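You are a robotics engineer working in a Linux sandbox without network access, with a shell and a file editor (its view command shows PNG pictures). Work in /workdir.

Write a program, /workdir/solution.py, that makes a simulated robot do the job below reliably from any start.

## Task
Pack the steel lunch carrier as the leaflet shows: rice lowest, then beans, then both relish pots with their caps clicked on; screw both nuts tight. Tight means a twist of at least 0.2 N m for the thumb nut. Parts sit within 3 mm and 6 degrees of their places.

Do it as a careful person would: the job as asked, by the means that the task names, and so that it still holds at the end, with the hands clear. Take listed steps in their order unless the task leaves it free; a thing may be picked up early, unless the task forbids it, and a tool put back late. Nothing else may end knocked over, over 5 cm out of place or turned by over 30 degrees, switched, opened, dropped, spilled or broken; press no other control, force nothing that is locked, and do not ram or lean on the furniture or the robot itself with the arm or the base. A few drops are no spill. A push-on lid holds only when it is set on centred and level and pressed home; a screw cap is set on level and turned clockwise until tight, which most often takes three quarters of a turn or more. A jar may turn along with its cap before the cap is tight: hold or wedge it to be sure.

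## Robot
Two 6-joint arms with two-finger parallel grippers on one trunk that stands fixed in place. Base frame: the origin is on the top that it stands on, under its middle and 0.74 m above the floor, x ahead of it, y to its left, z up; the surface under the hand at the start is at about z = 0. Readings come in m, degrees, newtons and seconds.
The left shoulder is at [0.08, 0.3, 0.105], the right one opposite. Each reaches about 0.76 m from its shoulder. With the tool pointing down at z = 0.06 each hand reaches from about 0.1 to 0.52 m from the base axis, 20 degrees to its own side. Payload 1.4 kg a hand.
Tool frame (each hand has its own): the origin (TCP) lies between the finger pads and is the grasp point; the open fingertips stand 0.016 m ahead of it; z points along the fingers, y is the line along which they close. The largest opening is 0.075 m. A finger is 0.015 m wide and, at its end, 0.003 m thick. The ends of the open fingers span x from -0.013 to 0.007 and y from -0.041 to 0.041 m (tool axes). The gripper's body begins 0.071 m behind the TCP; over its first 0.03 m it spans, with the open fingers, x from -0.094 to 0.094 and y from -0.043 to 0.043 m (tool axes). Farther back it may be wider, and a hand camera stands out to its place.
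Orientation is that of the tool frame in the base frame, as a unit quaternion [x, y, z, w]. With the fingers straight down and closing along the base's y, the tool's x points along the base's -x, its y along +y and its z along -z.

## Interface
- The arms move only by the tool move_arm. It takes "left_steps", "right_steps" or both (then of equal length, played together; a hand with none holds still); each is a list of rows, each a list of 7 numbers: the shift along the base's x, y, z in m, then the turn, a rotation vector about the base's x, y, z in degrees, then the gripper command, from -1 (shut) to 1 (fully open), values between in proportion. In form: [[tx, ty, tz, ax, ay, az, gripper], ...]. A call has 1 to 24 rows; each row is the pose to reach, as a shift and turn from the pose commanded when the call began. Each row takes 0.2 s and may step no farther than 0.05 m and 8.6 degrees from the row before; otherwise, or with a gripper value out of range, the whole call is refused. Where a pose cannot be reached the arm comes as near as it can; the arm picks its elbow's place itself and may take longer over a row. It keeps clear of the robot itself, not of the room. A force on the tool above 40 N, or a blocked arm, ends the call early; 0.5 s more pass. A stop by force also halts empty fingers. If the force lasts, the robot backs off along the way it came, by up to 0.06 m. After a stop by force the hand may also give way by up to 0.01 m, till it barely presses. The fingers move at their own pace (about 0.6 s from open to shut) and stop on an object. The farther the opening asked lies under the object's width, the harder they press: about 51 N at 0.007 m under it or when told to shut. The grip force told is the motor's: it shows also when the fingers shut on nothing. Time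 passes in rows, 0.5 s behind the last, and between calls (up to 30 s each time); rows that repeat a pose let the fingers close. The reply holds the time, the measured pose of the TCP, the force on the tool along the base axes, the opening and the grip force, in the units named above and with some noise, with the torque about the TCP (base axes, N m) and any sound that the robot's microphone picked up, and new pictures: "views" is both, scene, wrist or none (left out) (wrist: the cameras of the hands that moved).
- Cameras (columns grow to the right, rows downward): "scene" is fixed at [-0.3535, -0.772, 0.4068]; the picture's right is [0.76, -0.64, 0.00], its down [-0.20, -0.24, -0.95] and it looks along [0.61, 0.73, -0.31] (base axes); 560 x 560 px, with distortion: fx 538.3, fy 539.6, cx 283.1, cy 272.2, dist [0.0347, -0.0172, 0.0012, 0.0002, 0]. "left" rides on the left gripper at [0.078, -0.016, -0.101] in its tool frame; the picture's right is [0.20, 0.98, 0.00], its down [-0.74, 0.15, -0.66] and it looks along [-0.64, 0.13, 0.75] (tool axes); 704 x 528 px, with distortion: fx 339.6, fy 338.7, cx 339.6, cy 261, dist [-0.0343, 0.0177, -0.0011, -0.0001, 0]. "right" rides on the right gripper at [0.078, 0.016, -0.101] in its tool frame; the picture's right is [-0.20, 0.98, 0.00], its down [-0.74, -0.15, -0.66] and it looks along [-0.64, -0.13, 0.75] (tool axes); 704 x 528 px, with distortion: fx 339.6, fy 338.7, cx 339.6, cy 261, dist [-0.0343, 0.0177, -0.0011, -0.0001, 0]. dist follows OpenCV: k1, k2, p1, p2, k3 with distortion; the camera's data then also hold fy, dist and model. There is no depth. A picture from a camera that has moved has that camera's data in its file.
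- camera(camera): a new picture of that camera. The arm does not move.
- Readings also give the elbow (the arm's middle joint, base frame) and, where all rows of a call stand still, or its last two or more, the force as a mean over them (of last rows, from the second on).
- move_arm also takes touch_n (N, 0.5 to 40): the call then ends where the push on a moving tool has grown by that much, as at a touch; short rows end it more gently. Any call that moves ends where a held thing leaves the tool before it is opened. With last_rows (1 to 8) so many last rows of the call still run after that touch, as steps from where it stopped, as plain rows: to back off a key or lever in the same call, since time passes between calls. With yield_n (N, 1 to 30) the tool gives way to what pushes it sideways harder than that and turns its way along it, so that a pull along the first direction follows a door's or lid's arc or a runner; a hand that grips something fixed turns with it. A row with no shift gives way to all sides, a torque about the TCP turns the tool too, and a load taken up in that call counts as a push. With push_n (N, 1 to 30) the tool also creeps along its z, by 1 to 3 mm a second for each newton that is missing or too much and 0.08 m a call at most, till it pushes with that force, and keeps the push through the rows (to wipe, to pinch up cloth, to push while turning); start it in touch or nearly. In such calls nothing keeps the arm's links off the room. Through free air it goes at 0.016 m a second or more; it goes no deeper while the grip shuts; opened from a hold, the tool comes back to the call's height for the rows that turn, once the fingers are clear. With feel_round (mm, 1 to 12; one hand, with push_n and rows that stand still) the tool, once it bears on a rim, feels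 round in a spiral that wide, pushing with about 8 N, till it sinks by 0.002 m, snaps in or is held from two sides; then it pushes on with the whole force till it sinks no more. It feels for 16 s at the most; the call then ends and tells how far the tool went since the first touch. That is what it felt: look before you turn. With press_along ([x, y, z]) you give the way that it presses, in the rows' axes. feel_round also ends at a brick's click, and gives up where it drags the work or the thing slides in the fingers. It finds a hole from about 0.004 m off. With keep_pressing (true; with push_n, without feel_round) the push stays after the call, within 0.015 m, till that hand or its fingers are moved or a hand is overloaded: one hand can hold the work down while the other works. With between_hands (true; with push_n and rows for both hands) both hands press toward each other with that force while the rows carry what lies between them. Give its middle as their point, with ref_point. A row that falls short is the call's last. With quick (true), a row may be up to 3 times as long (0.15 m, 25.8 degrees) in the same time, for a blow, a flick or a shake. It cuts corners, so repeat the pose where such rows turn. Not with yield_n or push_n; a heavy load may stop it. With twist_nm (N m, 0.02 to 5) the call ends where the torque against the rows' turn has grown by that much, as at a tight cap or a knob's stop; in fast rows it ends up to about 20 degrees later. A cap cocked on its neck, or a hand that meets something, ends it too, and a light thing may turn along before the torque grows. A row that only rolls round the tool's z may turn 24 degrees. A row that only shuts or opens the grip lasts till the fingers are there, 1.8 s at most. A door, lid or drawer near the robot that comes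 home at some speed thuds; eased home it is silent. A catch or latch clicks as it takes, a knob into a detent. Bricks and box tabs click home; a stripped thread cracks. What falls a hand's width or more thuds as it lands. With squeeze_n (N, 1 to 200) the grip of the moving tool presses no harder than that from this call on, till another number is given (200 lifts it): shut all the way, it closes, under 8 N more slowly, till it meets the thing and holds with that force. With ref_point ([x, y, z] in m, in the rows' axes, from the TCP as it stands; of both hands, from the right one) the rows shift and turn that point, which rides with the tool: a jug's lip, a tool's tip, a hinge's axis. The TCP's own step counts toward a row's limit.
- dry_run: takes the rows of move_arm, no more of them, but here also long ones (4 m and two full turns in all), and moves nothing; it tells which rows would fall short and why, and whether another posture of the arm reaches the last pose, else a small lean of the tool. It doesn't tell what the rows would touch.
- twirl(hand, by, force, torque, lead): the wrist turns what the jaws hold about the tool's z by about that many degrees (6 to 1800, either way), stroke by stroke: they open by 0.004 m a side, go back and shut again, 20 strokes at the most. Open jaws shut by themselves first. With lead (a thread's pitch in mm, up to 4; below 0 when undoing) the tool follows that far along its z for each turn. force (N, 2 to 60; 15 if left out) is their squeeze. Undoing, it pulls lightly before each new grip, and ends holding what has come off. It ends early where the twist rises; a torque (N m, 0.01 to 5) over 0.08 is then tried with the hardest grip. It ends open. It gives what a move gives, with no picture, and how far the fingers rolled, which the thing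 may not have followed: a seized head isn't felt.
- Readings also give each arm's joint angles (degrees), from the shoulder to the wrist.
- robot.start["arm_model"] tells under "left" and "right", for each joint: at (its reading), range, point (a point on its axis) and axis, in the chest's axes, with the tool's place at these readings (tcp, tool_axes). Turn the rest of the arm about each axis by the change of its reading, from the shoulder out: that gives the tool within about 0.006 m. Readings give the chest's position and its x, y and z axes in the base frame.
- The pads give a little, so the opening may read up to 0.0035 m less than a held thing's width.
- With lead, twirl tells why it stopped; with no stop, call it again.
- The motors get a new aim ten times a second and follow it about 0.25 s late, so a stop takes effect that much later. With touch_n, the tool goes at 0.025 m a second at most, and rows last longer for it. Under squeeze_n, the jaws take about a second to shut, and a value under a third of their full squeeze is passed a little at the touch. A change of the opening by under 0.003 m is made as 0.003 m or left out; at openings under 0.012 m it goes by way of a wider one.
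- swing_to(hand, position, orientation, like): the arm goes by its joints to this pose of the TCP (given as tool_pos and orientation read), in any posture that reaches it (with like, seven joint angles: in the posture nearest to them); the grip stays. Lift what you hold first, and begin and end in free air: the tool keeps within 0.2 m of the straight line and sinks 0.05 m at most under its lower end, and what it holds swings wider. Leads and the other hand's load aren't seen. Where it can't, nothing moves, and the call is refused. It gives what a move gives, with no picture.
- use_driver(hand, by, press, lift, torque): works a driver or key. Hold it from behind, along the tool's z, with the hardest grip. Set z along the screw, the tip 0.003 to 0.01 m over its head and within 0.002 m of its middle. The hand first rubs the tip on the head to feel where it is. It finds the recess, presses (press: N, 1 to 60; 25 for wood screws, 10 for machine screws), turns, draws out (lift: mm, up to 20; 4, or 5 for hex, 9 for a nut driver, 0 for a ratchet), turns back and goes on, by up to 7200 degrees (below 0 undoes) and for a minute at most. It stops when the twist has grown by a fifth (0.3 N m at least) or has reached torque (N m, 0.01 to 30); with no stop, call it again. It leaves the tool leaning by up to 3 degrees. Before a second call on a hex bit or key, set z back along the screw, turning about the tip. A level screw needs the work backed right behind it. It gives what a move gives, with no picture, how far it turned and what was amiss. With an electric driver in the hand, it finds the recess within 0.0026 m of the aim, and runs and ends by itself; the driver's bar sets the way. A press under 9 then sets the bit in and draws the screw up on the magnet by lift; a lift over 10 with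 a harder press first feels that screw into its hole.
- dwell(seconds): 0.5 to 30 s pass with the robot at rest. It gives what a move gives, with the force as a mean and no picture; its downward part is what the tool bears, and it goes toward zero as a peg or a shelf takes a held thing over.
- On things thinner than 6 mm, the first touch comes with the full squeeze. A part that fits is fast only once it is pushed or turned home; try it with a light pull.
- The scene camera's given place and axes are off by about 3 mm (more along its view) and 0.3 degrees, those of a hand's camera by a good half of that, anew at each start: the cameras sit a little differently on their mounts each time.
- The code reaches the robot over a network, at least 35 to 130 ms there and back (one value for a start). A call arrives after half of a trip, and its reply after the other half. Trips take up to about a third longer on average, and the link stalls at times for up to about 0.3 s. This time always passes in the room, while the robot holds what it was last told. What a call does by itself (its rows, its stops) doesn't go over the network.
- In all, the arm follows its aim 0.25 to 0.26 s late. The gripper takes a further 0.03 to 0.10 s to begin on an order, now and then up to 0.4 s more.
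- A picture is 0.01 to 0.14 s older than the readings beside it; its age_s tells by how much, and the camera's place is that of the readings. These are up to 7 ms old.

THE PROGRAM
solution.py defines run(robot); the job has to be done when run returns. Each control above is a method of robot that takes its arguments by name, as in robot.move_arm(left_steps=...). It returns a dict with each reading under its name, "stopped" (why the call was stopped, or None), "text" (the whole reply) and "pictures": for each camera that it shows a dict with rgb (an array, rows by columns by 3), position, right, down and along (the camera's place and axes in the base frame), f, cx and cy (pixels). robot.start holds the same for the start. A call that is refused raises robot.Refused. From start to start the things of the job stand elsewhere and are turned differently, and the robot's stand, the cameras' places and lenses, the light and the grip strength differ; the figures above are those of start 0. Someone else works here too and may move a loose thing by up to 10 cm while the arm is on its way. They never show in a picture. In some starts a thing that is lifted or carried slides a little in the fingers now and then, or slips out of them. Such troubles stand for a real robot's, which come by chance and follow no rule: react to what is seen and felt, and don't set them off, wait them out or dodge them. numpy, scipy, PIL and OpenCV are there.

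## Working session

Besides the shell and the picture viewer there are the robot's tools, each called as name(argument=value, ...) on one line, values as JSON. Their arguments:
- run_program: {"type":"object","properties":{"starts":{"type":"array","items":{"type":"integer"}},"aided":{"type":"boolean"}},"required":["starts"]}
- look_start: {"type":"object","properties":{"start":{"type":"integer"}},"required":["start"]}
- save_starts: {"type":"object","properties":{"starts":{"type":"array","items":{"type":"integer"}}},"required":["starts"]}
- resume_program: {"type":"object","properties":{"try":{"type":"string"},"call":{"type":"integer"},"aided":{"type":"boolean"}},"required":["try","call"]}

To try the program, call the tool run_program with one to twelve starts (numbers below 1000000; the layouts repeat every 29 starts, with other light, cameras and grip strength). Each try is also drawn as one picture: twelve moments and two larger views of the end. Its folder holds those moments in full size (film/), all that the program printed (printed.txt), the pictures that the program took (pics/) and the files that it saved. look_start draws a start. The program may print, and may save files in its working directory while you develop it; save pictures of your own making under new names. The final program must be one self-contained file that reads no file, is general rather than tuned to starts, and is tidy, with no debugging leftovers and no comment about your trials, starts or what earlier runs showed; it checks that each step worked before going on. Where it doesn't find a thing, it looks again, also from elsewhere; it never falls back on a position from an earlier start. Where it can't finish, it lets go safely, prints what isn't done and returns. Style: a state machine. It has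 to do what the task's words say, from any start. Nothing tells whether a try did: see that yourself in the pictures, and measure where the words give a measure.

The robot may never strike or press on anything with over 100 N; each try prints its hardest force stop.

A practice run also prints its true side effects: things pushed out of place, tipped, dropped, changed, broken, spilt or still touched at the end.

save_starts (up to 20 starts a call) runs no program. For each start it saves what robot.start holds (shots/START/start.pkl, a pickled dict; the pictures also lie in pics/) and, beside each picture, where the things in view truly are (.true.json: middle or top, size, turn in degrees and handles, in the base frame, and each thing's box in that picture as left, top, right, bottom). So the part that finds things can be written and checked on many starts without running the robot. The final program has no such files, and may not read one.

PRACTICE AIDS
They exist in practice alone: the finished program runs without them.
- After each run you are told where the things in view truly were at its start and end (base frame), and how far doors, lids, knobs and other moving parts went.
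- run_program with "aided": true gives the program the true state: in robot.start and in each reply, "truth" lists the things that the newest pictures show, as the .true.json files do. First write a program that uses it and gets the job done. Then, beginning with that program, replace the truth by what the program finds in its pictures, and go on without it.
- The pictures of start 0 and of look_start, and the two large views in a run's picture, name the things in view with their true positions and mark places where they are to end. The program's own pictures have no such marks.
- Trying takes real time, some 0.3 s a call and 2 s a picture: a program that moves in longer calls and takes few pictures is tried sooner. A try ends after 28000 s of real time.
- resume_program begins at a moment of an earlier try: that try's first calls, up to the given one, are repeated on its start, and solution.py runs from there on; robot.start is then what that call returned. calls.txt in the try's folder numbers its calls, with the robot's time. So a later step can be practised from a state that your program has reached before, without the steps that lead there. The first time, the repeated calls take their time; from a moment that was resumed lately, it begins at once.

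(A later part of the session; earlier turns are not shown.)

```bash
cd /workdir/dev; cat src/a_geometry.py src/b_shapes.py
```

```text
import copy
import functools
import itertools
from dataclasses import dataclass

import cv2
import numpy as np
from scipy.spatial import ConvexHull
from scipy.spatial.transform import Rotation

DEG = np.pi / 180
X, Y, Z = np.eye(3)


# ---------------------------------------------------------------- rigid motions

def vec(*values):
    return np.array(values, float)


def norm(v):
    return np.linalg.norm(v, axis=-1)


def unit(v):
    return v / (norm(v)[..., None] + 1e-12)


def wrap(angle, period=360.0):
    return (angle + period / 2) % period - period / 2


def rotation(rotvec):
    return cv2.Rodrigues(np.asarray(rotvec, float))[0]


def rotvec(matrix):
    skew = vec(matrix[2, 1] - matrix[1, 2], matrix[0, 2] - matrix[2, 0], matrix[1, 0] - matrix[0, 1]) / 2
    angle = np.arctan2(norm(skew), (np.trace(matrix) - 1) / 2)
    return unit(skew) * angle if angle < 3 else cv2.Rodrigues(np.ascontiguousarray(matrix))[0].ravel()


def pose(position=(0, 0, 0), axes=np.eye(3)):
    T = np.eye(4)
    T[:3, :3], T[:3, 3] = axes, position
    return T


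def tidy_pose(position, axes):
    u, _, vt = np.linalg.svd(np.array(axes, float))
    return pose(position, u @ vt)


def upright(position, yaw=0.0):
    return pose(position, rotation(Z * yaw * DEG))


def inverse(T):
    return pose(-T[:3, 3] @ T[:3, :3], T[:3, :3].T)


def place(T, points):
    return np.asarray(points) @ T[:3, :3].T + T[:3, 3]


def shifted(T, shift):
    return pose(T[:3, 3] + shift, T[:3, :3])


def raised(T, height):
    return shifted(T, Z * height)


def nudged(T, twist):
    """T shifted by twist[:3] and turned about its own origin by twist[3:], along the outer axes."""
    return pose(T[:3, 3] + twist[:3], rotation(twist[3:]) @ T[:3, :3])


def between(A, B):
    """The twist that nudges A onto B."""
    return np.r_[B[:3, 3] - A[:3, 3], rotvec(B[:3, :3] @ A[:3, :3].T)]


def turned_about(point, rotvec_):
    R = rotation(rotvec_)
    return pose(point - R @ point, R)


def yaw_of(T):
    return np.arctan2(T[1, 0], T[0, 0]) / DEG


def tilt_of(T):
    return np.arccos(np.clip(T[2, 2], -1, 1)) / DEG


def heading(v):
    return np.arctan2(v[1], v[0]) / DEG


def picture_pose(picture):
    return tidy_pose(vec(*picture["position"]) * 1000, np.transpose([picture[axis] for axis in ("right", "down", "along")]))


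def read_pose(reply, side):
    return pose(vec(*reply[side + "_tool_pos"]) * 1000, Rotation.from_quat(reply[side + "_orientation"]).as_matrix())


def hand_pose(position, yaw=0.0, pitch=0.0):
    """Fingers down, the camera looking toward yaw; pitch swings the fingers that way too."""
    return pose(position, rotation(Z * yaw * DEG) @ rotation(Y * (180 - pitch) * DEG))


# ---------------------------------------------------------------- arm kinematics

class Chain:
    """One arm's joints, and the calibration that turns motor readings into true poses.

    The calibration holds six joint offsets, a shift and a turn of the arm's foot,
    and a shift and a turn of the camera on its mount.
    """

    SPREAD = np.r_[vec(.7, .5, .5, 6, 3, 3) * DEG, 25, 12, 12, vec(.3, .3, .1) * DEG, .5, .5, .5, vec(.2, .2, .2) * DEG]
    FOOT_PITCH = -0.55 * DEG

    def __init__(self, start, side):
        model = start["arm_model"][side]
        self.real = [i for i, (low, high) in enumerate(model["range"]) if high > low]
        chest = vec(*start["chest position"])
        self.at = np.array(model["at"])[self.real] * DEG
        self.low, self.high = np.array(model["range"])[self.real].T * DEG
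        self.points = (np.array(model["point"])[self.real] + chest) * 1000
        self.axes = unit(np.array(model["axis"])[self.real])
        self.tool = tidy_pose((chest + model["tcp"]) * 1000, np.transpose(model["tool_axes"]))
        self.foot = self.points[0] * vec(1, 1, 0)
        self.mount = inverse(self.tool) @ picture_pose(start["pictures"][side])
        self.calibration = np.zeros(18)

    @staticmethod
    def bend(q):
        """How the joints give under the arm's own weight."""
        return vec(0, 0.3 * np.sin(q[1]), 0.55, 1.25 * np.sin(q[1:4].sum()), 0.95 * np.cos(q[4]), 0) * DEG

    def forward(self, q, true=True):
        """The tool's pose, with the joints' axes and a point on each."""
        T = np.eye(4)
        if true:
            q = q + self.bend(q) + self.calibration[:6]
            T = shifted(turned_about(self.foot, self.calibration[9:12] + Y * self.FOOT_PITCH), self.calibration[6:9])
        axes, points = self.axes.copy(), self.points.copy()
        for i in range(6):
            axes[i], points[i] = T[:3, :3] @ axes[i], place(T, points[i])
            T = T @ turned_about(self.points[i], self.axes[i] * (q[i] - self.at[i]))
        return T @ self.tool, axes, points

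    def tool_pose(self, q, true=True):
        return self.forward(q, true)[0]

    @staticmethod
    def jacobian(point, axes, points):
        return np.r_[np.cross(axes, point - points).T, axes.T]

    def solve(self, goal, q, true=True):
        """Joint angles for a tool pose, heedless of the limits; None where it is out of reach."""
        weight = vec(1, 1, 1, 200, 200, 200)
        for _ in range(30):
            T, axes, points = self.forward(q, true)
            error = between(T, goal) * weight
            if norm(error) < 0.01:
                return q
            J = self.jacobian(T[:3, 3], axes, points) * weight[:, None]
            step = np.linalg.solve(J.T @ J + np.eye(6), J.T @ error)
            q = q + step / max(1, np.abs(step).max() / 0.5)
        return None

    def margin(self, q):
        """Degrees left to the nearest joint limit."""
        return -np.inf if q is None else min((q - self.low).min(), (self.high - q).min()) / DEG

    @property
    def camera_on_tool(self):
        return nudged(self.mount, self.calibration[12:])

    def camera_pose(self, q):
        return self.tool_pose(q) @ self.camera_on_tool

    def camera_jacobian(self, q):
        """How the calibration nudges the camera."""
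        T, axes, points = self.forward(q)
        eye = place(T, self.mount[:3, 3])
        J = np.zeros((6, 18))
        J[:, :6] = self.jacobian(eye, axes, points)
        J[:3, 6:9] = np.eye(3)
        J[:, 9:12] = self.jacobian(eye, np.eye(3), self.foot)
        J[:3, 12:15] = J[3:, 15:] = T[:3, :3]
        return J


# ---------------------------------------------------------------- outlines
# An outline has a row for each sample: point, tangent, the way it faces, tone and tube radius.
# The inside lies left of the tangent; the tone is the colour step from outside to inside.

ANY = vec(0, 0, 0)
BRIGHT = unit(vec(1, 1, 1))
STEEL = unit(vec(1, 0, 0.6))
WHITE = unit(vec(0.5, 0.3, 1))
ORANGE = unit(vec(1, 0, -1))
RED = unit(vec(0.6, -1, -0.4))
BLUE = unit(vec(-1, -0.2, 0.7))
BLACK = unit(vec(0, -1, -0.3))
NEAR, FAR = (1, 0), (-1, 0)


def samples(points, tangents, tone, swell=0.0, facing=ANY):
    columns = [np.broadcast_to(column, (len(points), 3)) for column in (points, tangents, facing, tone)]
    return np.column_stack(columns + [np.full(len(points), float(swell))])


def ring(radius, z, tone, count, facing=(0, 0), x=0.0, y=0.0, swell=0.0, arc=(0, 360)):
    """A level circle, seen where the way given by facing (outward, upward) points toward the eye."""
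    angles = (arc[0] + (np.arange(count) + 0.5) / count * (arc[1] - arc[0])) * DEG
    out = np.c_[np.cos(angles), np.sin(angles), np.zeros(count)]
    return samples(vec(x, y, z) + radius * out, np.cross(Z, out), tone, swell, facing[0] * out + facing[1] * Z)


def line(a, b, tone, count, swell=0.0, facing=ANY):
    a, b = vec(*a), vec(*b)
    return samples(a + (b - a) * (np.arange(count)[:, None] + 0.5) / count, unit(b - a), tone, swell, facing)


def shaft(a, b, radius, tone, count):
    return np.vstack([line(a, b, tone, count, radius), line(b, a, tone, count, radius)])


def join(*outlines):
    return np.vstack(outlines)


def moved(outline, T):
    return np.c_[place(T, outline[:, :3]), outline[:, 3:6] @ T[:3, :3].T, outline[:, 6:9] @ T[:3, :3].T, outline[:, 9:]]


def lens(half_width, half_height, z, swell, count):
    """An upright ellipse in the plane of x and z, with a round edge."""
    cos, sin = (f((np.arange(count) + 0.5) / count * 2 * np.pi)[:, None] for f in (np.cos, np.sin))
    across, up = X * (half_width - swell), Z * (half_height - swell)
    face = samples(Z * z + across * cos + up * sin, unit(up * cos - across * sin), ANY, swell, -Y)
    return join(face, moved(face, upright((0, 0, 0), 180)))


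def drum(radius, bottom, top, tone, count, x=0.0, y=0.0):
    """The silhouette of an upright cylinder, seen from above."""
    return join(ring(radius, bottom, tone, count, NEAR, x, y), ring(radius, top, tone, count, FAR, x, y),
                shaft((x, y, bottom), (x, y, top), radius, tone, int(count * (top - bottom) / (6 * radius)) + 1))


def box(xs, ys, zs):
    return np.array(list(itertools.product(xs, ys, zs)), float)


def plate(half_length, half_width, corner, middle, tone, spacing):
    """The top edge of a flat plate with round corners."""
    pieces = []
    for quarter, (along, across) in enumerate([(half_length, half_width), (half_width, half_length)] * 2):
        side = line((corner - along, -across, 0), (along - corner, -across, 0), tone, round(2 * along / spacing))
        bend = ring(corner, 0, tone, round(1.6 * corner / spacing), x=along - corner, y=corner - across, arc=(-90, 0))
        points, tangents = (join(side, bend)[:, i:i + 3] @ rotation(Z * quarter * np.pi / 2).T for i in (0, 3))
        pieces.append(samples(points + middle, tangents, tone))
    return join(*pieces)


# ---------------------------------------------------------------- the parts
# Each stands on its origin; x runs along its ears, rods, holes or flat side.

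@dataclass(eq=False)
class Part:
    """A kind of thing. Its round body hides what lies behind; after a turn by period it looks the same.

    The foot holds outlines that show only while it is lifted; unseen holds beads that have no outline;
    screens are boxes, as middle and half size, in its other pieces that hide things.
    """

    name: str
    outline: np.ndarray
    radius: float = 0.0
    height: float = 0.0
    period: float = 0.0
    hollow: bool = False
    least: float = 0.55
    foot: tuple = ()
    unseen: tuple = ()
    screens: tuple = ()

    def beads(self):
        """Small balls along its edges, as rows of middle and radius."""
        beads = np.vstack([np.c_[self.outline[:, :3], np.abs(self.outline[:, 12])], *self.unseen])
        return beads[beads[:, 3] < 10]

    def planes(self):
        """Planes that enclose it."""
        normals = unit(np.vstack([ring(1, 0, ANY, 24, arc=(-7.5, 352.5))[:, :3], Z, -Z]))
        reach = (self.outline[:, :3] @ normals.T + np.abs(self.outline[:, 12:])).max(0)
        return np.c_[normals, -np.r_[reach[:-1], 0]]


SIDES = (-1, 1)
ROD_X, ROD_TOP = 64.0, 168.0
PLATE_TOP = 6.0
SOCKET_X, SOCKET_Y, SOCKET_TOP = 30.0, 71.8, 45.4
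RIM_RADIUS, RIM_TOP = 49.1, 45.3
EAR_BOTTOM = 27.0
SEAT_X, SEAT_TOP = 22.5, 3.0
TIER, LID_SEAT, CAP_SEAT, BAR_SEAT = 48.0, 35.0, 17.6, 150.0
THREAD_START, NUT_SEAT, THREAD_LEAD = 162.0, 155.8, 1.0
BOARD_TOP = 8.0


RIM = join(ring(RIM_RADIUS, 44.5, STEEL, 80, swell=1.2), ring(RIM_RADIUS, 44.5, -WHITE, 80, swell=-1.2))
EARS = join(*[join(ring(7.8, 38.9, ANY, 20, FAR, side * ROD_X, arc=(-50 - 90 * side, 230 - 90 * side)),
                   ring(7.8, EAR_BOTTOM, ANY, 20, NEAR, side * ROD_X, arc=(-50 - 90 * side, 230 - 90 * side)),
                   ring(3.72, 38.9, -BRIGHT, 18, x=side * ROD_X)) for side in SIDES])


def tin_part(name, band):
    outline = join(ring(49.33, 44.5, ANY, 80, (-1, 0.1), swell=0.87), ring(48.1, 44.9, ANY, 80, (1, -0.1)), EARS,
                   ring(50.15, 6.9, band, 40, (1, -0.15)), ring(50.15, 18.8, -band, 40, (1, -0.15)),
                   ring(47.7, 2.2, ANY, 40, (1, -0.3), swell=2.5), shaft((0, 0, 20), (0, 0, 42), 50, ANY, 5))
    return Part(name, outline, 47.3, 44.5, 180, hollow=True, least=0.5,
                screens=[((side * ROD_X, 0, 33), (5.2, 5.2, 5.4)) for side in SIDES])


def cutlery_part(name, tone, head):
    neck = [line((side * 3.2, 0, 82), (side * 3.2, 0, 96), ANY, 4) for side in SIDES]
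    return Part(name, join(shaft((0, 0, 44), (0, 0, 74), 4.8, tone, 14), ring(3.6, 76.4, tone, 16, FAR, swell=1), *neck, head), period=180,
                foot=(shaft((0, 0, 5), (0, 0, 44), 4.8, ANY, 10), ring(1.4, 3.4, ANY, 24, NEAR, swell=3.4)),
                unseen=[(0, 0, z, 4.8) for z in range(5, 44, 6)])


RICE = tin_part("rice tin", unit(vec(1, 0.3, -1)))
BEANS = tin_part("bean tin", RED)
RELISH = tin_part("relish tin", unit(vec(-0.3, -1, 0.7)))
TINS = (RICE, BEANS, RELISH)
LID = Part("lid", join(ring(52.13, 11.9, STEEL, 80), ring(44.4, 11.9, ANY, 60), drum(8.9, 0.8, 10.4, -BRIGHT, 20)),
           51.3, 11.3, hollow=True)
POT = Part("relish pot", join(ring(13.8, 24.5, RED, 36), ring(19, 0, WHITE, 36, NEAR), shaft((0, 0, 0), (0, 0, 17), 19, WHITE, 5),
                              ring(19, 17.6, WHITE, 36, (1, 0.4)), ring(16.3, 23.4, WHITE, 36, (-1, -0.4))), 15, 22)
CAP = Part("cap", drum(18.9, 0, 8.7, ORANGE, 44), 18, 8)
NUT = Part("thumb nut", join(drum(12.7, 4, 16, BLACK, 36), ring(2.9, 16, -BRIGHT, 14)), 11, 15, least=0.45)
GRIP_ENDS = join(*[ring(5.1, z, BLACK, count, (0, 1), swell=1.58, arc=arc)
                   for z, count, arc in ((16.5, 6, (-85, -25)), (16.5, 6, (25, 85)), (-16.5, 8, (110, 250)))])
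HALF_BAR = join(moved(GRIP_ENDS, pose((0, 0, 39.3), rotation(Y * 90 * DEG))), line((-16, 0, 39.3), (16, 0, 39.3), BLACK, 8, 6.67),
                ring(3.59, 5.1, ANY, 18, x=ROD_X), ring(2.58, 5.1, ANY, 12, (1, -0.5), x=26), shaft((26, 0, 18), (26, 0, 29), 3, ANY, 3))
BAR = Part("carrying bar", join(plate(75, 10.1, 0, (0, 0, 5.1), ANY, 5.3), HALF_BAR, moved(HALF_BAR, upright((0, 0, 0), 180))), period=180,
           unseen=[(side * 26, 0, z, 3.5) for side in SIDES for z in range(8, 40, 4)],
           screens=[((0, 0, 2.5), (74.5, 9.6, 2.2)), ((0, 0, 39.3), (16, 4.5, 4.5)), *[((side * 26, 0, 23), (1.6, 1.6, 16)) for side in SIDES]])
SPOON = cutlery_part("spoon", RED, lens(15, 22.6, 118.5, 1.1, 32))
FORK = cutlery_part("fork", BLUE, join(line((-10, 0, 108.4), (10, 0, 108.4), ANY, 6), *[
    join(shaft((side * 9.8, 0, 99), (side * 9.8, 0, 137), 1.3, ANY, 8), line((side * 4, 0, 98.3), (side * 10, 0, 98.3), ANY, 3))
    for side in SIDES]))
CUTLERY = (SPOON, FORK)
FRAME = Part("frame", join(plate(80, 70.5, 20.7, (0, 14.1, 5.1), ANY, 6.1), *[
    join(drum(8.06, 5.1, SOCKET_TOP, tone, 16, side * SOCKET_X, SOCKET_Y),
         ring(5.16, SOCKET_TOP, -BRIGHT, 14, x=side * SOCKET_X, y=SOCKET_Y),
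         shaft((side * ROD_X, 0, 6), (side * ROD_X, 0, 126), 2.95, ANY, 20),
         shaft((side * ROD_X, 0, 126), (side * ROD_X, 0, 155), 2.95, ANY, 12),
         shaft((side * ROD_X, 0, 157), (side * ROD_X, 0, ROD_TOP - 1), 2.8, ANY, 4))
    for side, tone in zip(SIDES, (RED, BLUE))]), period=360)


# ---------------------------------------------------------------- the hand

def hand_bodies(width):
    """Corners of the convex pieces of the hand that its own camera sees."""
    bodies = [box((-98, 6), (-49, 49), (-100, -69)), box((-98, 14), (-26, 26), (-100, -68))]
    levels = [box((back, 7.5), (0, thick), (z,)) for z, back, thick in
              ((15, -7, 2), (-14, -35, 6.5), (-33, -59, 15.5), (-48, -96, 24), (-70, -98, 25))]
    for side, piece in itertools.product(SIDES, zip(levels, levels[1:])):
        bodies.append((np.vstack(piece) + Y * width / 2) * vec(1, side, 1))
    return bodies


@functools.cache
def hand_hulls(width, camera_y):
    """The bounding planes of all pieces of the hand, its wrist and its camera."""
    mount = [box((-76, -12), (-32, 32), (-190, -100)), box((64, 92), (camera_y - 14, camera_y + 14), (-117, -86)),
             np.vstack([box((-14,), (-10, 10), (-126, -104)), box((66,), (camera_y - 9, camera_y + 9), (-120, -100))])]
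    return [np.unique(ConvexHull(corners).equations.round(4), axis=0) for corners in hand_bodies(width) + mount]


def finger_outline(width, camera_side):
    pieces = []
    for side in SIDES:
        edges = [((6.4, 7.0, -9.1), (6.2, 3.0, 13.9), 10), ((6.5, 20.9, -44.1), (6.4, 8.0, -13.1), 20),
                 ((-11.4, -0.2, 7.9), (-47.7, 2.1, -32.1), 22), ((4.4, 0.9, 17.3), (4.4, 0.3, 17.3), 3),
                 ((4.4, 26.5, -57.1), (4.4, 26.4, -52.1), 6) if side == camera_side else
                 ((5.4, 24.1, -65.1), (5.4, 24.0, -51.1), 12)]
        for a, b, count in edges:
            ends = [(vec(*end) + Y * width / 2) * vec(1, side, 1) for end in (a, b)]
            pieces.append(line(*ends[::side], -BRIGHT, count))
    return join(*pieces)
```

```bash
cd /workdir/dev; cat src/c_vision.py src/e_survey.py src/f_world.py
```

```text
# ---------------------------------------------------------------- pictures

class View:
    """One picture of a hand camera, with the arm's joints when it was taken."""

    def __init__(self, picture, chain, q, width):
        rgb = picture["rgb"].astype(np.float32)
        self.image = cv2.GaussianBlur(rgb / max(np.percentile(rgb, 90), 30.0), (0, 0), 0.8).astype(np.float32)
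        self.focal = vec(picture["f"], picture.get("fy", picture["f"]))
        self.middle = vec(picture["cx"], picture["cy"])
        self.dist = vec(*picture.get("dist", np.zeros(5)))
        self.chain, self.q, self.width = chain, q, width
        self.slack, self.anchor, self.spread = np.zeros(6), np.zeros(6), VIEW_SLACK
        self.blockers = []
        self.update()
        self.clear = np.zeros(rgb.shape[:2], np.uint8)
        self.clear[5:-5, 5:-5] = 1

    def update(self):
        self.pose = nudged(self.chain.camera_pose(self.q), self.slack)
        self.eye = self.pose[:3, 3]

    @property
    def tool(self):
        return self.pose @ inverse(self.chain.camera_on_tool)

    def project(self, points):
        local = (points - self.eye) @ self.pose[:3, :3]
        depth = np.maximum(local[..., 2], 1.0)
        x, y = local[..., 0] / depth, local[..., 1] / depth
        k1, k2, p1, p2, _ = self.dist
        r2 = np.minimum(x * x + y * y, 4.0)
        gain = 1 + r2 * (k1 + r2 * k2)
        return np.stack([x * gain + 2 * p1 * x * y + p2 * (r2 + 2 * x * x),
                         y * gain + 2 * p2 * x * y + p1 * (r2 + 2 * y * y)], -1) * self.focal + self.middle

    def hide(self, corners, margin=5):
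        """Disregard what lies behind the convex body with these corners."""
        hull = cv2.convexHull(np.clip(self.project(corners), -5000, 5000).astype(np.int32))
        cv2.fillConvexPoly(self.clear, hull, 0)
        cv2.polylines(self.clear, [hull], True, 0, 2 * margin)

    def hide_hand(self):
        for corners in hand_bodies(self.width):
            self.hide(place(self.tool, corners))
        return self

    def lookup(self, table, pixels):
        rows, columns = self.clear.shape
        return table[np.clip(pixels[..., 1] + 0.5, 0, rows - 1).astype(int),
                     np.clip(pixels[..., 0] + 0.5, 0, columns - 1).astype(int)]

    def unblocked(self, points):
        hidden = np.zeros(len(points), bool)
        for thing in self.blockers:
            hidden |= thing.hides(self.eye, points)
        return ~hidden

    def trace(self, outline, T, shifts=0.0):
        """An outline's points at pose T, their pixels, the outward normals there, and which are in sight."""
        points = place(T, outline[:, 0:3]) + shifts
        ray = points - self.eye
        outward = np.cross(ray, outline[:, 3:6] @ T[:3, :3].T)
        gap, swell = norm(outward), outline[:, 12]
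        bulge = swell / np.sqrt(np.maximum(1 - (swell / (gap + 1e-9)) ** 2, 0.1))
        outward = unit(outward)
        points = points + outward * bulge[..., None]
        pixels = self.project(points)
        along = unit(self.project(points + outline[:, 3:6] @ T[:3, :3].T * 0.1) - pixels)
        normals = along[..., ::-1] * vec(-1, 1)
        facing = outline[:, 6:9] @ T[:3, :3].T
        seen = (self.lookup(self.clear, pixels) > 0) & ((facing * ray).sum(-1) <= -swell * norm(facing))
        return points, pixels, normals, seen & (gap > 0.15 * norm(ray))

    def measure(self, outline, T, reach):
        """Seek each edge within reach pixels: the points, how far outward the edges lie, their normals and weights."""
        points, pixels, normals, seen = self.trace(outline, T)
        seen &= self.unblocked(points)
        points, pixels, normals, tone = points[seen], pixels[seen], normals[seen], outline[seen, 9:12]
        if not len(points):
            return points, np.zeros(0), normals, np.zeros(0)
        steps = np.arange(-reach - 1.5, reach + 1.6, 0.5)
        profile = 0
        for aside in (-1.2, 0, 1.2):
            where = (pixels + aside * normals[:, ::-1] * vec(1, -1))[:, None] + normals[:, None] * steps[:, None]
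            profile = profile + cv2.remap(self.image, where.astype(np.float32), None, cv2.INTER_LINEAR,
                                          borderMode=cv2.BORDER_REPLICATE) / 3
        steps, strength = steps[2:-2], toned(profile[:, :-4] - profile[:, 4:], tone[:, None])
        left, middle, right = strength[:, :-2], strength[:, 1:-1], strength[:, 2:]
        merit = middle * (middle > left) * (middle >= right) * np.exp(-(steps[1:-1] / reach) ** 2)
        best = (np.arange(len(points)), merit.argmax(1))
        left, middle, right = left[best], middle[best], right[best]
        offsets = steps[1:-1][best[1]] + np.clip((right - left) / (4 * np.maximum(2 * middle - left - right, 1e-6)), -1, 1)
        return points, offsets, normals, np.clip((middle - 0.02) / 0.06, 0, 1) * (merit[best] > 0)


def toned(difference, tone):
    """How well a colour step from outside to inside agrees with a tone; without a tone any step counts."""
    return np.where(norm(tone) > 0, (difference * tone).sum(-1), norm(difference))


# ---------------------------------------------------------------- finding and fitting things

def leeway(aside, up, tilt, turn):
    return vec(aside, aside, up, tilt * DEG, tilt * DEG, turn * DEG)


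STANDING = leeway(100, 0.3, 0.1, 10)
VIEW_SLACK = leeway(0.25, 0.25, 0.08, 0.08)


class Thing:
    """A part at a pose; spread tells how far a fit may shift it from the expected pose, and turn it about its pivot."""

    def __init__(self, part, T, spread=STANDING):
        self.part, self.outline = part, part.outline
        self.expect(T, spread)

    def expect(self, T, spread, pivot=(0, 0, 0)):
        self.pose, self.expected, self.spread, self.pivot = T, T, spread, pose(pivot)

    @property
    def strain(self):
        return between(self.expected @ self.pivot, self.pose @ self.pivot)

    @property
    def at(self):
        return self.pose[:3, 3]

    def hides(self, eye, points):
        """Which points it keeps from the eye; into a hollow body the eye sees from above."""
        radius, height = self.part.radius, self.part.height
        eye, points = (place(inverse(self.pose), p) for p in (eye, points))
        rays = points - eye
        top, bottom = ((z - eye[2]) / (rays[:, 2] + 1e-9) for z in (height, 0))
        enters, leaves = np.clip(np.sort([top, bottom], axis=0), 0, 1)
        nearest = np.clip(-rays[:, :2] @ eye[:2] / (norm(rays[:, :2]) ** 2 + 1e-9), enters, leaves)
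        through = (leaves > enters) & (norm(eye[:2] + nearest[:, None] * rays[:, :2]) < radius)
        inside = (norm(points[:, :2]) < 0.9 * radius) & (points[:, 2] > 0) & (norm(eye[:2] + top[:, None] * rays[:, :2]) < radius)
        hidden = through & ~(inside & self.part.hollow)
        for middle, half in self.part.screens:
            enters, leaves = np.sort([(vec(*middle) + side * vec(*half) - eye) / (rays + 1e-9) for side in SIDES], axis=0)
            hidden |= np.maximum(enters.max(1), 0) < np.minimum(leaves.min(1), 1)
        return hidden


def match(views, outline, T, shifts, blur):
    """For each shift of pose T: how much of the outline shows within blur mm in the pictures, from -1 to 1."""
    total = count = 0
    for view in views:
        points, pixels, normals, seen = view.trace(outline, T, shifts[:, None])
        across = normals * (blur * view.focal[0] / norm(points - view.eye))[..., None]
        inside, outside = (view.lookup(view.image, pixels + side * across) for side in SIDES)
        step = toned(inside - outside, outline[:, 9:12]) / (0.05 + 0.03 * (inside + outside).sum(-1))
        total, count = total + (np.clip(step, -1, 1) * seen).sum(1), count + seen.sum(1)
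    return total / np.maximum(count, 0.5 * len(outline))


def search(views, outline, around, reach, pitch, yaws=(0,), apart=20, most=1):
    """The best poses, level with the pose around and within reach of it, each with its match."""
    xs, ys = (np.arange(-(r // pitch), r // pitch + 1) * pitch for r in np.broadcast_to(reach, 2))
    shifts = np.array([(x, y, 0.0) for x in xs for y in ys])
    poses = [nudged(around, vec(0, 0, 0, 0, 0, yaw * DEG)) for yaw in yaws]
    blocks = np.array_split(shifts, 1 + len(shifts) * len(outline) // 100000)
    scores = np.array([np.concatenate([match(views, outline, T, block, 0.7 * pitch) for block in blocks]) for T in poses])
    found = []
    while len(found) < most and scores.max() > 0:
        turn, shift = np.unravel_index(scores.argmax(), scores.shape)
        found.append((shifted(poses[turn], shifts[shift]), scores[turn, shift]))
        scores[:, norm(shifts - shifts[shift]) < apart] = 0
    return found


def edge_terms(view, thing, reach):
    """Edge offsets in pixels, their weights, and how nudging the thing and the camera moves the outline."""
    points, offsets, normals, weights = view.measure(thing.outline, thing.pose, reach)
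    pixels = view.project(points)
    slope = np.stack([((view.project(points + 0.1 * axis) - pixels) * normals).sum(-1) for axis in np.eye(3)], -1) / 0.1
    pivot = (thing.pose @ thing.pivot)[:3, 3]
    return offsets, weights, np.c_[slope, np.cross(points - pivot, slope), -slope, -np.cross(points - view.eye, slope)]


def adjust(sightings, reaches=(6, 4, 3, 2, 2), chains=()):
    """Fit the things of all (view, thing) pairs to their edges, and with them these arms' calibration."""
    views = list(dict.fromkeys(view for view, _ in sightings))
    things = list(dict.fromkeys(thing for _, thing in sightings))
    owners = views + things + list(chains)
    spreads = [owner.spread for owner in views + things] + [chain.SPREAD for chain in chains]
    ends = np.cumsum([len(spread) for spread in spreads])
    slots = {owner: np.arange(end - len(spread), end) for owner, spread, end in zip(owners, spreads, ends)}
    stiffness = np.concatenate(spreads) ** -2.0
    for reach in reaches:
        strain = np.concatenate([view.slack - view.anchor for view in views] + [thing.strain for thing in things]
                                + [chain.calibration for chain in chains])
        mounts = {view: view.chain.camera_jacobian(view.q) for view in views if view.chain in chains}
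        terms = []
        for view, thing in sightings:
            offsets, weights, J = edge_terms(view, thing, reach)
            index = np.r_[slots[thing], slots[view]]
            if view in mounts:
                J, index = np.c_[J, J[:, 6:] @ mounts[view]], np.r_[index, slots[view.chain]]
            terms.append((offsets, weights, J, index))
        step = np.zeros(len(strain))
        for scale in reach * vec(1, 0.5, 0.25, 0.2):
            H, g = np.diag(stiffness), -stiffness * strain
            for offsets, weights, J, index in terms:
                weighted = J.T * weights / (1 + ((offsets - J @ step[index]) / scale) ** 2) ** 2
                H[np.ix_(index, index)] += weighted @ J
                g[index] += weighted @ offsets
            step = np.linalg.solve(H, g)
        for chain in chains:
            chain.calibration = chain.calibration + step[slots[chain]]
        for thing in things:
            thing.pose = nudged(thing.pose @ thing.pivot, step[slots[thing]]) @ inverse(thing.pivot)
        for view in views:
            view.slack = view.slack + step[slots[view]]
            view.update()


def fit(views, thing, reaches=(6, 4, 3, 2, 2)):
    adjust([(view, thing) for view in views], reaches)
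    return support(views, thing)


def tally(views, thing):
    """How many samples of a thing's outline lie on edges, and how many are in sight."""
    hits = [weights * (np.abs(offsets) < 1) for _, offsets, _, weights in
            (view.measure(thing.outline, thing.pose, 3) for view in views)]
    return sum(map(np.sum, hits)), sum(map(len, hits))


def support(views, thing):
    """The share of a thing's outline in sight that lies on edges."""
    hits, count = tally(views, thing)
    return hits / max(count, 0.3 * len(thing.outline))


def find_mount(view):
    """Set a chain's camera mount from where the open fingers show in its picture."""
    chain = view.chain
    outline = finger_outline(view.width, np.sign(chain.mount[1, 3]))
    fingers = Thing(Part("fingers", outline), view.tool, leeway(3, 3, 0.25, 0.25))
    if fit([view], fingers, (16, 12, 8, 5, 3, 2)) > 0.5:
        chain.mount = inverse(fingers.pose) @ view.pose
    view.slack = np.zeros(6)
    view.update()


def fit_alone(view, thing, reaches):
    """Fit a thing to a view whose own pose is settled."""
    settled = copy.copy(view)
    settled.anchor, settled.spread = view.slack, VIEW_SLACK / 100
    return fit([settled], thing, reaches)


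# ---------------------------------------------------------------- spotting things and calibrating on them

def thinned(outline, count):
    return outline[::max(1, len(outline) // count)]


def spot(views, part, around, reach, most=1, turn=16):
    """Standing things of this part within reach and turn of the pose around, the best supported first."""
    if part in TINS:
        rims = search(views, RIM[::3], around, reach, 3, apart=30, most=most + 4)
        guesses = [guess for T, _ in rims for guess in search(views, join(RIM[::4], EARS), T, 2, 2, np.arange(-87, 90, 3))]
    else:
        yaws = np.arange(-turn, turn + 1, 4) if part.period else (0,)
        guesses = search(views, thinned(part.outline, 60), around, reach, 3, yaws, most=most + 2)
    found = {}
    for T, _ in guesses:
        thing = Thing(part, T)
        quality = fit(views, thing, (8, 6, 4, 3, 2, 2))
        if quality > part.least and all(norm(thing.at - other.at) > 18 or quality > found[other] for other in found):
            found = {other: q for other, q in found.items() if norm(thing.at - other.at) > 18} | {thing: quality}
    return sorted(found, key=found.get, reverse=True)[:most]


def tin_likeness(views, tin):
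    """How much a tin looks like the rice, bean and relish tin, by its filling and by its band."""
    band = ring(50.2, 13, ANY, 60, NEAR)
    filling = place(tin.pose, join(*[ring(radius, 33, ANY, radius) for radius in (10, 20, 30)])[:, :3])
    inside, outside = [np.ones((1, 3))], [np.ones((1, 3))]
    for view in views:
        points, pixels, _, seen = view.trace(band, tin.pose)
        seen &= (unit(view.eye - points) * (band[:, 6:9] @ tin.pose[:3, :3].T)).sum(-1) > 0.2
        outside.append(view.lookup(view.image, pixels[seen & view.unblocked(points)]))
        pixels = view.project(filling[~tin.hides(view.eye, filling)])
        inside.append(view.lookup(view.image, pixels[view.lookup(view.clear, pixels) > 0]))
    red = np.median(unit(np.vstack(inside)) @ (X - Y))
    blue = np.median(unit(np.vstack(outside)) @ (Z - X))
    return dict(zip(TINS, (0.0, red - 0.22, blue - 0.1)))


def first_sight(view, part, around, reach, most):
    """Things of this part in an uncalibrated arm's picture; the wrist's offset is tried out, then fitted."""
    chain, trials = view.chain, []
    for offset in (0, -3, 3, -6, 6, -9, 9):
        chain.calibration = np.eye(18)[3] * offset * DEG
        view.update()
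        found = search([view], thinned(part.outline, 50), around, reach, 3.5, apart=40, most=most)
        trials.append((sum(score for _, score in found), chain.calibration, found))
    _, chain.calibration, found = max(trials, key=lambda trial: trial[0])
    view.update()
    things = [Thing(part, T) for T, score in found if score > 0.5 * found[0][1]]
    calibrate([view], things, (12, 10, 8, 6, 4, 3, 2), 0)
    return [thing for thing in things if support([view], thing) > part.least]


def line_up(view, things):
    """Shift a new view so that the known things fall on their images."""
    shifts = np.array([(x, y, 0.0) for x in range(-21, 22, 3) for y in range(-21, 22, 3)])
    scores = sum(match([view], thinned(thing.outline, 60), thing.pose, shifts, 2.5) for thing in things)
    if np.max(scores) > 0.4:
        view.slack[:3] -= shifts[np.argmax(scores)]
        view.update()


def calibrate(views, things, reaches=(3, 2, 2), least=0.45):
    """Fit the arms' calibration and the things to all pictures in which these show where they are thought to be."""
    sightings = [(view, thing) for view in views for thing in things if support([view], thing) >= least]
    if sightings:
        adjust(sightings, reaches, list(dict.fromkeys(view.chain for view, _ in sightings)))
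    for view in views:
        view.update()


# ---------------------------------------------------------------- what is known of the room

class World:
    """Both arms, and the things they have seen."""

    VIEWPOINTS = {
        "left": [((210, 314, 130), 0, 0), ((230, 400, 110), 35, 5), ((300, 290, 120), -70, 15), ((200, 200, 130), -20, 0),
                 ((300, 330, 120), 70, -10), ((330, 400, 130), 0, 0), ((330, 200, 130), -20, 0), ((170, 380, 150), 20, 15)],
        "right": [((200, -290, 130), 0, 0), ((210, -370, 100), -10, 0), ((220, -270, 130), 50, 0), ((270, -310, 190), -10, 15),
                  ((220, -300, 130), -60, 10), ((200, -220, 150), 20, 0), ((240, -420, 180), -20, 5)]}
    FRAME_VIEWS = {"left": [((220, 60, 205), -65, 15), ((240, -10, 205), -90, 25), ((250, 130, 170), -80, 5)],
                   "right": [((220, -220, 205), 70, 15), ((170, -110, 205), 25, 15), ((190, -190, 205), 45, 15)]}
    AREAS = {"left": upright((270, 314, BOARD_TOP)), "right": upright((250, -320, BOARD_TOP), 90)}
    MIDDLE = upright((230, -80, 0), -90)
    STOCK = {"left": {LID: 3, RICE: 3}, "right": {CAP: 2, POT: 2, NUT: 2, BAR: 1, SPOON: 1, FORK: 1}}

    def __init__(self, robot):
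        self.left, self.right = Arm(robot, "left"), Arm(robot, "right")
        for arm in (self.left, self.right):
            find_mount(View(robot.start["pictures"][arm.side], arm.chain, arm.q, arm.width))
        self.forget(0)

    def forget(self, attempt):
        """Begin a survey afresh; each new attempt looks from somewhat other places."""
        self.things, self.packed, self.surveys, self.floors, self.frame = [], [], {}, {}, None
        self.shift = place(upright((0, 0, 15), 130 * attempt), 25 * X) * bool(attempt)

    def obstacles(self, *but):
        clouds = [np.c_[place(thing.pose, thing.part.beads[:, :3]), thing.part.beads[:, 3]] for thing in self.things if thing not in but]
        return np.vstack([np.zeros((0, 4))] + clouds)

    def go(self, arm, goal):
        arm.travel(goal, self.obstacles(arm.load))

    def look(self, arm):
        view = arm.look()
        view.blockers = self.things
        return view

    def look_from(self, arm, viewpoint):
        self.go(arm, arm.leaned(shifted(hand_pose(*viewpoint), self.shift)))
        return self.look(arm)

    def survey(self, arm, reach):
        """Find the things on this arm's side, and calibrate the arm on them."""
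        stock, area, views, found = self.STOCK[arm.side], self.AREAS[arm.side], [], []
        for number, viewpoint in enumerate(self.VIEWPOINTS[arm.side]):
            if number >= 3 and len(found) == sum(stock.values()):
                break
            view = self.look_from(arm, viewpoint)
            views.append(view)
            if found:
                line_up(view, found)
                calibrate(views, found, (8, 6, 4, 3, 2), 0.15)
            else:
                found = first_sight(view, next(iter(stock)), area, reach, 3)
            for part, count in stock.items():
                lacking = count - sum(thing.part is part for thing in found)
                if lacking > 0:
                    fresh = [new for new in spot([view], part, area, reach, count) if all(norm(new.at - old.at) > 20 for old in found)]
                    found += fresh[:lacking]
            self.things += [thing for thing in found if thing not in self.things]
            calibrate(views, found)
        if len(found) < sum(stock.values()):
            raise Trouble(f"not all parts were found on the {arm.side}")
        self.surveys[arm] = views, found
        self.floors[arm] = cv2.convexHull(np.array([thing.at[:2] for thing in found], np.float32))
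        return views, found

    def survey_board(self):
        views, found = self.survey(self.left, (180, 230))
        tins = [thing for thing in found if thing.part in TINS]
        likeness = [tin_likeness([view for view in views if support([view], tin) > 0.4], tin) for tin in tins]
        parts = max(itertools.permutations(TINS), key=lambda order: sum(like[part] for like, part in zip(likeness, order)))
        for tin, part in zip(tins, parts):
            tin.part, tin.outline = part, part.outline

    def survey_tray(self):
        self.survey(self.right, (150, 170))

    def survey_frame(self, arm):
        """Find the frame, and tie this arm's calibration to it."""
        views, found = self.surveys[arm]
        frame, sightings = None, 0
        for viewpoint in self.FRAME_VIEWS[arm.side]:
            view = self.look_from(arm, viewpoint)
            for seen in spot([view], FRAME, frame.pose if frame else self.MIDDLE, 9 if frame else 110, turn=4 if frame else 28):
                frame = frame or seen
                view.slack[:3] += frame.at - seen.at
                view.update()
                views.append(view)
                sightings += 1
            if sightings == 2:
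                break
        if frame is None:
            raise Trouble("the frame was not found")
        calibrate(views, found + [frame], (6, 4, 3, 2, 2), 0.3)
        if self.frame:
            frame.expected, frame.spread = self.frame.pose, leeway(0.2, 0.2, 0.1, 0.1)
            calibrate(views, found + [frame])
        else:
            self.frame = frame
            self.things.append(frame)
            self.packed.append(frame)
```

```bash
cd /workdir/dev; cat rec.py x10.py x11.py build.sh lg.sh sum.sh off.py dry.py; ls ../runs | tail -20; pgrep -af python
```

```text
# ---- dev recorder
import pickle, time, os, sys
np.set_printoptions(precision=2,suppress=True,linewidth=220)
D6=vec(1,1,1,1/DEG,1/DEG,1/DEG)
FH=open('log.txt','w')
def say(*a): print(*[round(float(x),2) if isinstance(x,(float,np.floating)) else x for x in a],file=FH,flush=True)
def strip(d):
    d=dict(d); d['pictures']={k:{a:b for a,b in p.items() if a!='rgb'} for k,p in d.get('pictures',{}).items()}; return d
class Rec:
    def __init__(s,robot):
        s.r=robot; s.start=robot.start; s.Refused=robot.Refused; s.n=0; s.f=open('rec.pkl','wb'); pickle.dump(('start',{},strip(robot.start)),s.f); s.t0=time.time(); s.truth={}; s.last=robot.start; s.note(robot.start)
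    def note(s,d):
        if d.get('truth'): s.truth=d['truth']
    def __getattr__(s,name):
        if name.startswith('__'): raise AttributeError(name)
        def call(**kw):
            s.n+=1
            d=getattr(s.r,name)(**kw); pickle.dump((name,kw,strip(d)),s.f); s.f.flush(); s.note(d); s.last=d
            extra={k:v for k,v in d.items() if k not in ('text','pictures','truth','time_s','stopped','taken') and 'joints allow' not in k and not k.startswith(('left_','right_','chest'))}
            if extra or d.get('stopped'): say('  #',s.n,name,d.get('stopped') or extra)
            return d
        return call
def cal(a): return a.side,a.chain.calibration[:6]/DEG,a.chain.calibration[6:9]
import copyreg, io
class _P(pickle.Pickler):
    def persistent_id(s,o):
        if isinstance(o,Rec): return 'robot'
        if isinstance(o,Part): return 'part:'+o.name
        if isinstance(o,np.ndarray) and o.ndim>=2 and o.shape[0]==528: return 'none'
        if isinstance(o,type) and o.__name__ in globals() and globals()[o.__name__] is o and o.__module__==Rec.__module__: return 'cls:'+o.__name__
def dump(obj,r,name):
    with open(f'state_{name}.pkl','wb') as f: _P(f).dump((obj,r.n))
    say('== state',name,'at call',r.n)
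def load(r,run,name):
    import glob
    class U(pickle.Unpickler):
        def persistent_load(s,k):
            if k=='robot': return r
            if k=='none': return None
            if k.startswith('cls:'): return globals()[k[4:]]
            return next((p for p in globals().values() if isinstance(p,Part) and p.name==k[5:]),None)
    obj,r.n=U(open(glob.glob(f'/workdir/runs/{run}*/state_{name}.pkl')[0],'rb')).load(); return obj
def drawn(v,things,name,sc=1.5):
    im=cv2.resize((255*np.clip(v.image[:,:,::-1]*.8,0,1)**.75).astype(np.uint8),None,fx=sc,fy=sc,interpolation=cv2.INTER_CUBIC)
    for t in things:
        P,off,n,w=v.measure(t.outline,t.pose,3)
        for u,o,ww in zip(v.project(P),off,w): cv2.circle(im,tuple(((u+.5)*sc*16-8).astype(int)),16,(0,255,0) if ww>.5 and abs(o)<.7 else (0,255,255) if ww>.3 and abs(o)<1.5 else (255,0,255),-1,cv2.LINE_AA,4)
    cv2.imwrite(name+'.jpg',im[::-1,::-1].copy(),[1,92])
def force(a): return vec(*a.reply[a.side+'_contact_force'])
def tru(r,name): return [(t['centre'],t['yaw'],t['tilt'],t['foot_top_z']) for t in r.truth if name in t['name']]
def checkpoint(W): dump(W,W.arm.robot,'s%d'%sum(s.done for s in W.steps)); say('clock',time.time()-W.robot.t0,'cpu',time.process_time(),'sim',W.robot.last.get('time_s'))
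def chance(view,thing):
    def sup(T):
        _,o,_,w=view.measure(thing.outline,T,3); return (w*(abs(o)<1)).sum()/max(len(o),1),len(o)
    a,n=sup(thing.pose); return 'n=%d on=%.2f off=%.2f'%(n,a,np.mean([sup(shifted(thing.pose,d))[0] for d in ((6,0,0),(-6,0,0),(0,6,0),(0,-6,0))]))
KEYS={'lid':'lid','relish pot':'relish pot','cap':'cap','thumb nut':'nut','carrying bar':'bar','spoon':'spoon','fork':'fork'}
def truth(W,thing):
    tr=W.arm.robot.truth; fr=[t for t in tr if 'frame' in t['name']]
    if fr: W.__dict__['_fr']=upright(vec(*fr[0]['centre'][:2],0)*1000,fr[0]['yaw'])@pose((0,-14.1,0))
    if '_fr' not in W.__dict__: return ''
    rel=place(inverse(W.frame.pose),thing.at); k=KEYS.get(thing.part.name,thing.part.name)
    c=[(place(inverse(W._fr),vec(*t['centre'][:2],t['foot_top_z'][0])*1000),t) for t in tr if t['name'].endswith(k) or k in t['name'] and k!='relish pot']
    if not c: return ''
    p,t=min(c,key=lambda x:norm(x[0]-rel)); return 'TRUE',p.round(1),round(wrap(t['yaw']-yaw_of(W._fr),thing.part.period or 360)),t['tilt']
def revive(r,run,name):
    W=load(r,run,name); W.robot=r; W.__dict__.setdefault('shift',np.zeros(3))
    for a in (W.left,W.right): a.__dict__.setdefault('heard',''); a.__dict__.setdefault('widths',(0,0))
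    for t in W.things: t.outline=t.part.outline; t.__dict__.setdefault('pivot',np.eye(4))
    W.__dict__.setdefault('idle_twists',[])
    F=W.frame.pose; G=tidy_pose(F[:3,3],F[:3,:3])
    for t in W.packed: T=G@np.linalg.inv(F)@t.pose; t.pose=tidy_pose(T[:3,3],T[:3,:3])
    new=leaflet(); old={b.name:b for b in W.steps}
    for a in new:
        if a.name in old: a.thing,a.done=old[a.name].thing,old[a.name].done
    W.steps=new; return W
def run(robot):
    r=Rec(robot); W=revive(r,'029','s11')
    W.run(W.next_step)
def run(robot):
    r=Rec(robot); W=Packer(r)
    W.run(W.survey_all)
#!/bin/bash
# build.sh [dev files...]: solution.py from the sources, then any dev files
cd /workdir/dev; cat src/*.py "$@" > ../solution.py; python3 -m py_compile ../solution.py && wc -l ../solution.py
#!/bin/bash
# lg.sh run-glob from-regex [lines] [cols]
awk -v p="$2" '$0~p{f=1} f' /workdir/runs/$1/log.txt | grep -vE "^ *(twist|stroke) " | sed 's/  */ /g; s/\[ /[/g; s/np.float64//g; s/array//g; s/-0\. /0 /g; s/ n=[0-9]* on=.*//' | cut -c1-${4:-170} | head -${3:-60}
#!/bin/bash
# sum.sh run-prefix : a line for each try
cd /workdir/runs
for d in $1*; do echo "$d $(grep -c TROUBLE $d/log.txt) troubles; rebase $(grep -c rebase $d/log.txt); $(grep END $d/log.txt | cut -c1-60) $(grep TROUBLE $d/log.txt | sed 's/TROUBLE //' | cut -c1-70 | head -14 | tr '\n' ';')"; done
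exec(open('/workdir/dev/v2.py').read())
for _f in sorted(glob.glob('/workdir/dev/src/[d-z]*.py')): exec(compile(open(_f).read(),_f,'exec'))
class Fake:
    start=pickle.load(open('/workdir/shots/0/start.pkl','rb'))
L,R=Arm(Fake,'left'),Arm(Fake,'right')
def rebuild(run):
    """views of a run with chains re-calibrated from the pickled state"""
    R_=loadrec(run); st=withrgb(R_[0][2]); C={k:mkchain(st,k) for k in NOM}; return R_,C,recviews(R_,C)
def state(run,name):
    class U(pickle.Unpickler):
        def persistent_load(s,k):
            if k.startswith('cls:'): return globals()[k[4:]]
            return next((p for p in globals().values() if isinstance(p,Part) and p.name==k[5:]),None) if k.startswith('part') else None
    return U(open(glob.glob(f'/workdir/runs/{run}*/state_{name}.pkl')[0],'rb')).load()[0]
# kinematics-only run of the state machine on saved layouts
exec(open('/workdir/dev/off.py').read())
LOG=[]
def say(*a): LOG.append(a); VERB and print(*a)
VERB=os.environ.get('V'); drawn=checkpoint=lambda *a:None; force=chance=truth=lambda *a:''
NAMES={'rice tin':RICE,'bean tin':BEANS,'relish tin':RELISH,'dished tin lid':LID,'relish pot':POT,'relish pot cap':CAP,'thumb nut':NUT,'carrying bar':BAR,'red lunch spoon':SPOON,'blue lunch fork':FORK}
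class FR:
    n=0
    class Refused(Exception): pass
def play(s,path,touching=False,**o):
    for q in path:
        if s.room(q)<-3: say('BODY',s.room(q)); s.reply={'stopped':None}; return False
        s.q=s.aim=q
    s.robot.n+=1; s.robot.rows+=len(path); s.twist=.5 if o.get('twist_nm',0)>.3 else 0; s.heard+='snap'; return True
def grip(s,opening,**o): s.opening=opening; s.width=opening or (np.mean(s.widths) if s.load else 0)
Arm.play=play; Arm.grip=grip; Arm.allows=lambda s,T,k:s.room(s.solve(T))>k-3
find_mount=lambda v:None; View=lambda *a:None; fit_alone=lambda *a:1
class P(Packer):
    def close_look(s,arm): arm.load and setattr(arm.load,'pose',arm.pose@arm.hold)
    def see_loose(s,*a): pass
    def see_carrier(s,arm,b): s.close_look(arm)
    def see_packed(s): s.step.thing.pose=s.seat; return True
    def find_carrier(s,arm): pass
def layout(n):
    T=[]
    for f in sorted(glob.glob(f'/workdir/shots/{n}/**/*.true.json',recursive=True)):
        d=json.load(open(f))
        for t in (d if isinstance(d,list) else d.get('things',d.get('truth'))):
            if not any(u['name']==t['name'] and norm(vec(*u['centre'])-t['centre'])<.005 for u in T): T.append(t)
    return T
def world(n,st,rng):
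    r=FR(); r.start=st; r.rows=0; W=P(r); dx=-rng.uniform(-3,14)*X
    for a in (W.left,W.right): a.chain.calibration[3:6]=rng.uniform(-1,1,3)*vec(7,2.5,3)*DEG
    T=layout(n)
    for t in T:
        c=vec(*t['centre'])*1000+dx
        if t['name'] in NAMES: W.things.append(Thing(NAMES[t['name']],upright((*c[:2],8),t['yaw'])))
        if 'frame' in t['name']: W.frame=Thing(FRAME,upright((*c[:2],0),t['yaw'])@pose((0,-14.1,0)))
    # complete the tray from its pattern
    bar=next(t for t in W.things if t.part is BAR)
    for part,xs in ((POT,((-45,-130),(23,-130))),(CAP,((-45,-62),(23,-62))),(NUT,((130,-130),(130,-62)))):
        for x,y in xs:
            B=upright(bar.at,wrap(yaw_of(bar.pose)+90,180)-90)@pose((x,y,0))
            if not any(t.part is part and norm(t.at-B[:3,3])<15 for t in W.things): W.things.append(Thing(part,B))
    for a in (W.left,W.right): W.floors[a]=cv2.convexHull(np.array([t.at[:2] for t in W.things if t.at[1]*a.chain.foot[1]>0],np.float32))
    assert len(W.things)==15,(n,[t.part.name for t in W.things])
    W.things.append(W.frame); W.packed.append(W.frame); W.rest(W.left); W.go(W.right,W.right.leaned(hand_pose(*W.FRAME_VIEWS['right'][1]))); return W
if 'LIB' not in globals():
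    import io,contextlib
    S=dict(shots()); seed=int(os.environ.get('SEED',0))
    for n in map(int,sys.argv[1:]):
        if n not in S: continue
        LOG.clear(); t0=time.time(); W=world(n,S[n],np.random.default_rng(n+100*seed)); out=io.StringIO()
        with contextlib.redirect_stdout(sys.stdout if VERB else out): W.run(W.next_step)
        g=[(round(float(a[2]),1),a[1]) for a in LOG if a[0]=='  grasp' and a[2]<4]; c=[round(float(a[1]),1) for a in LOG if a[0]=='  carry' and a[1]<3 and a[1]!=0]
        from collections import Counter
        print(n,W.frame.at[:2].round(),round(yaw_of(W.frame.pose)),'%ds'%(time.time()-t0),'narrow',[int(a[1][0]) for a in LOG if a[0]=='  narrow'],'aside',sum(a[0]=='  spot' for a in LOG),'arc',[a[1][0]-a[1][1] for a in LOG if a[0]=='  run down'],g,c,{k[:70]:v for k,v in Counter(out.getvalue().split('\n')).items() if k and 'is packed' not in k},flush=True)
031_start3
032_start3
033_start3
034_start0
034_start12
034_start20
034_start7
035_start1
035_start20
035_start5
035_start7
036_start3
037_start10
037_start13
037_start2
037_start21
037_start24
037_start28
037_start4
037_start5
```

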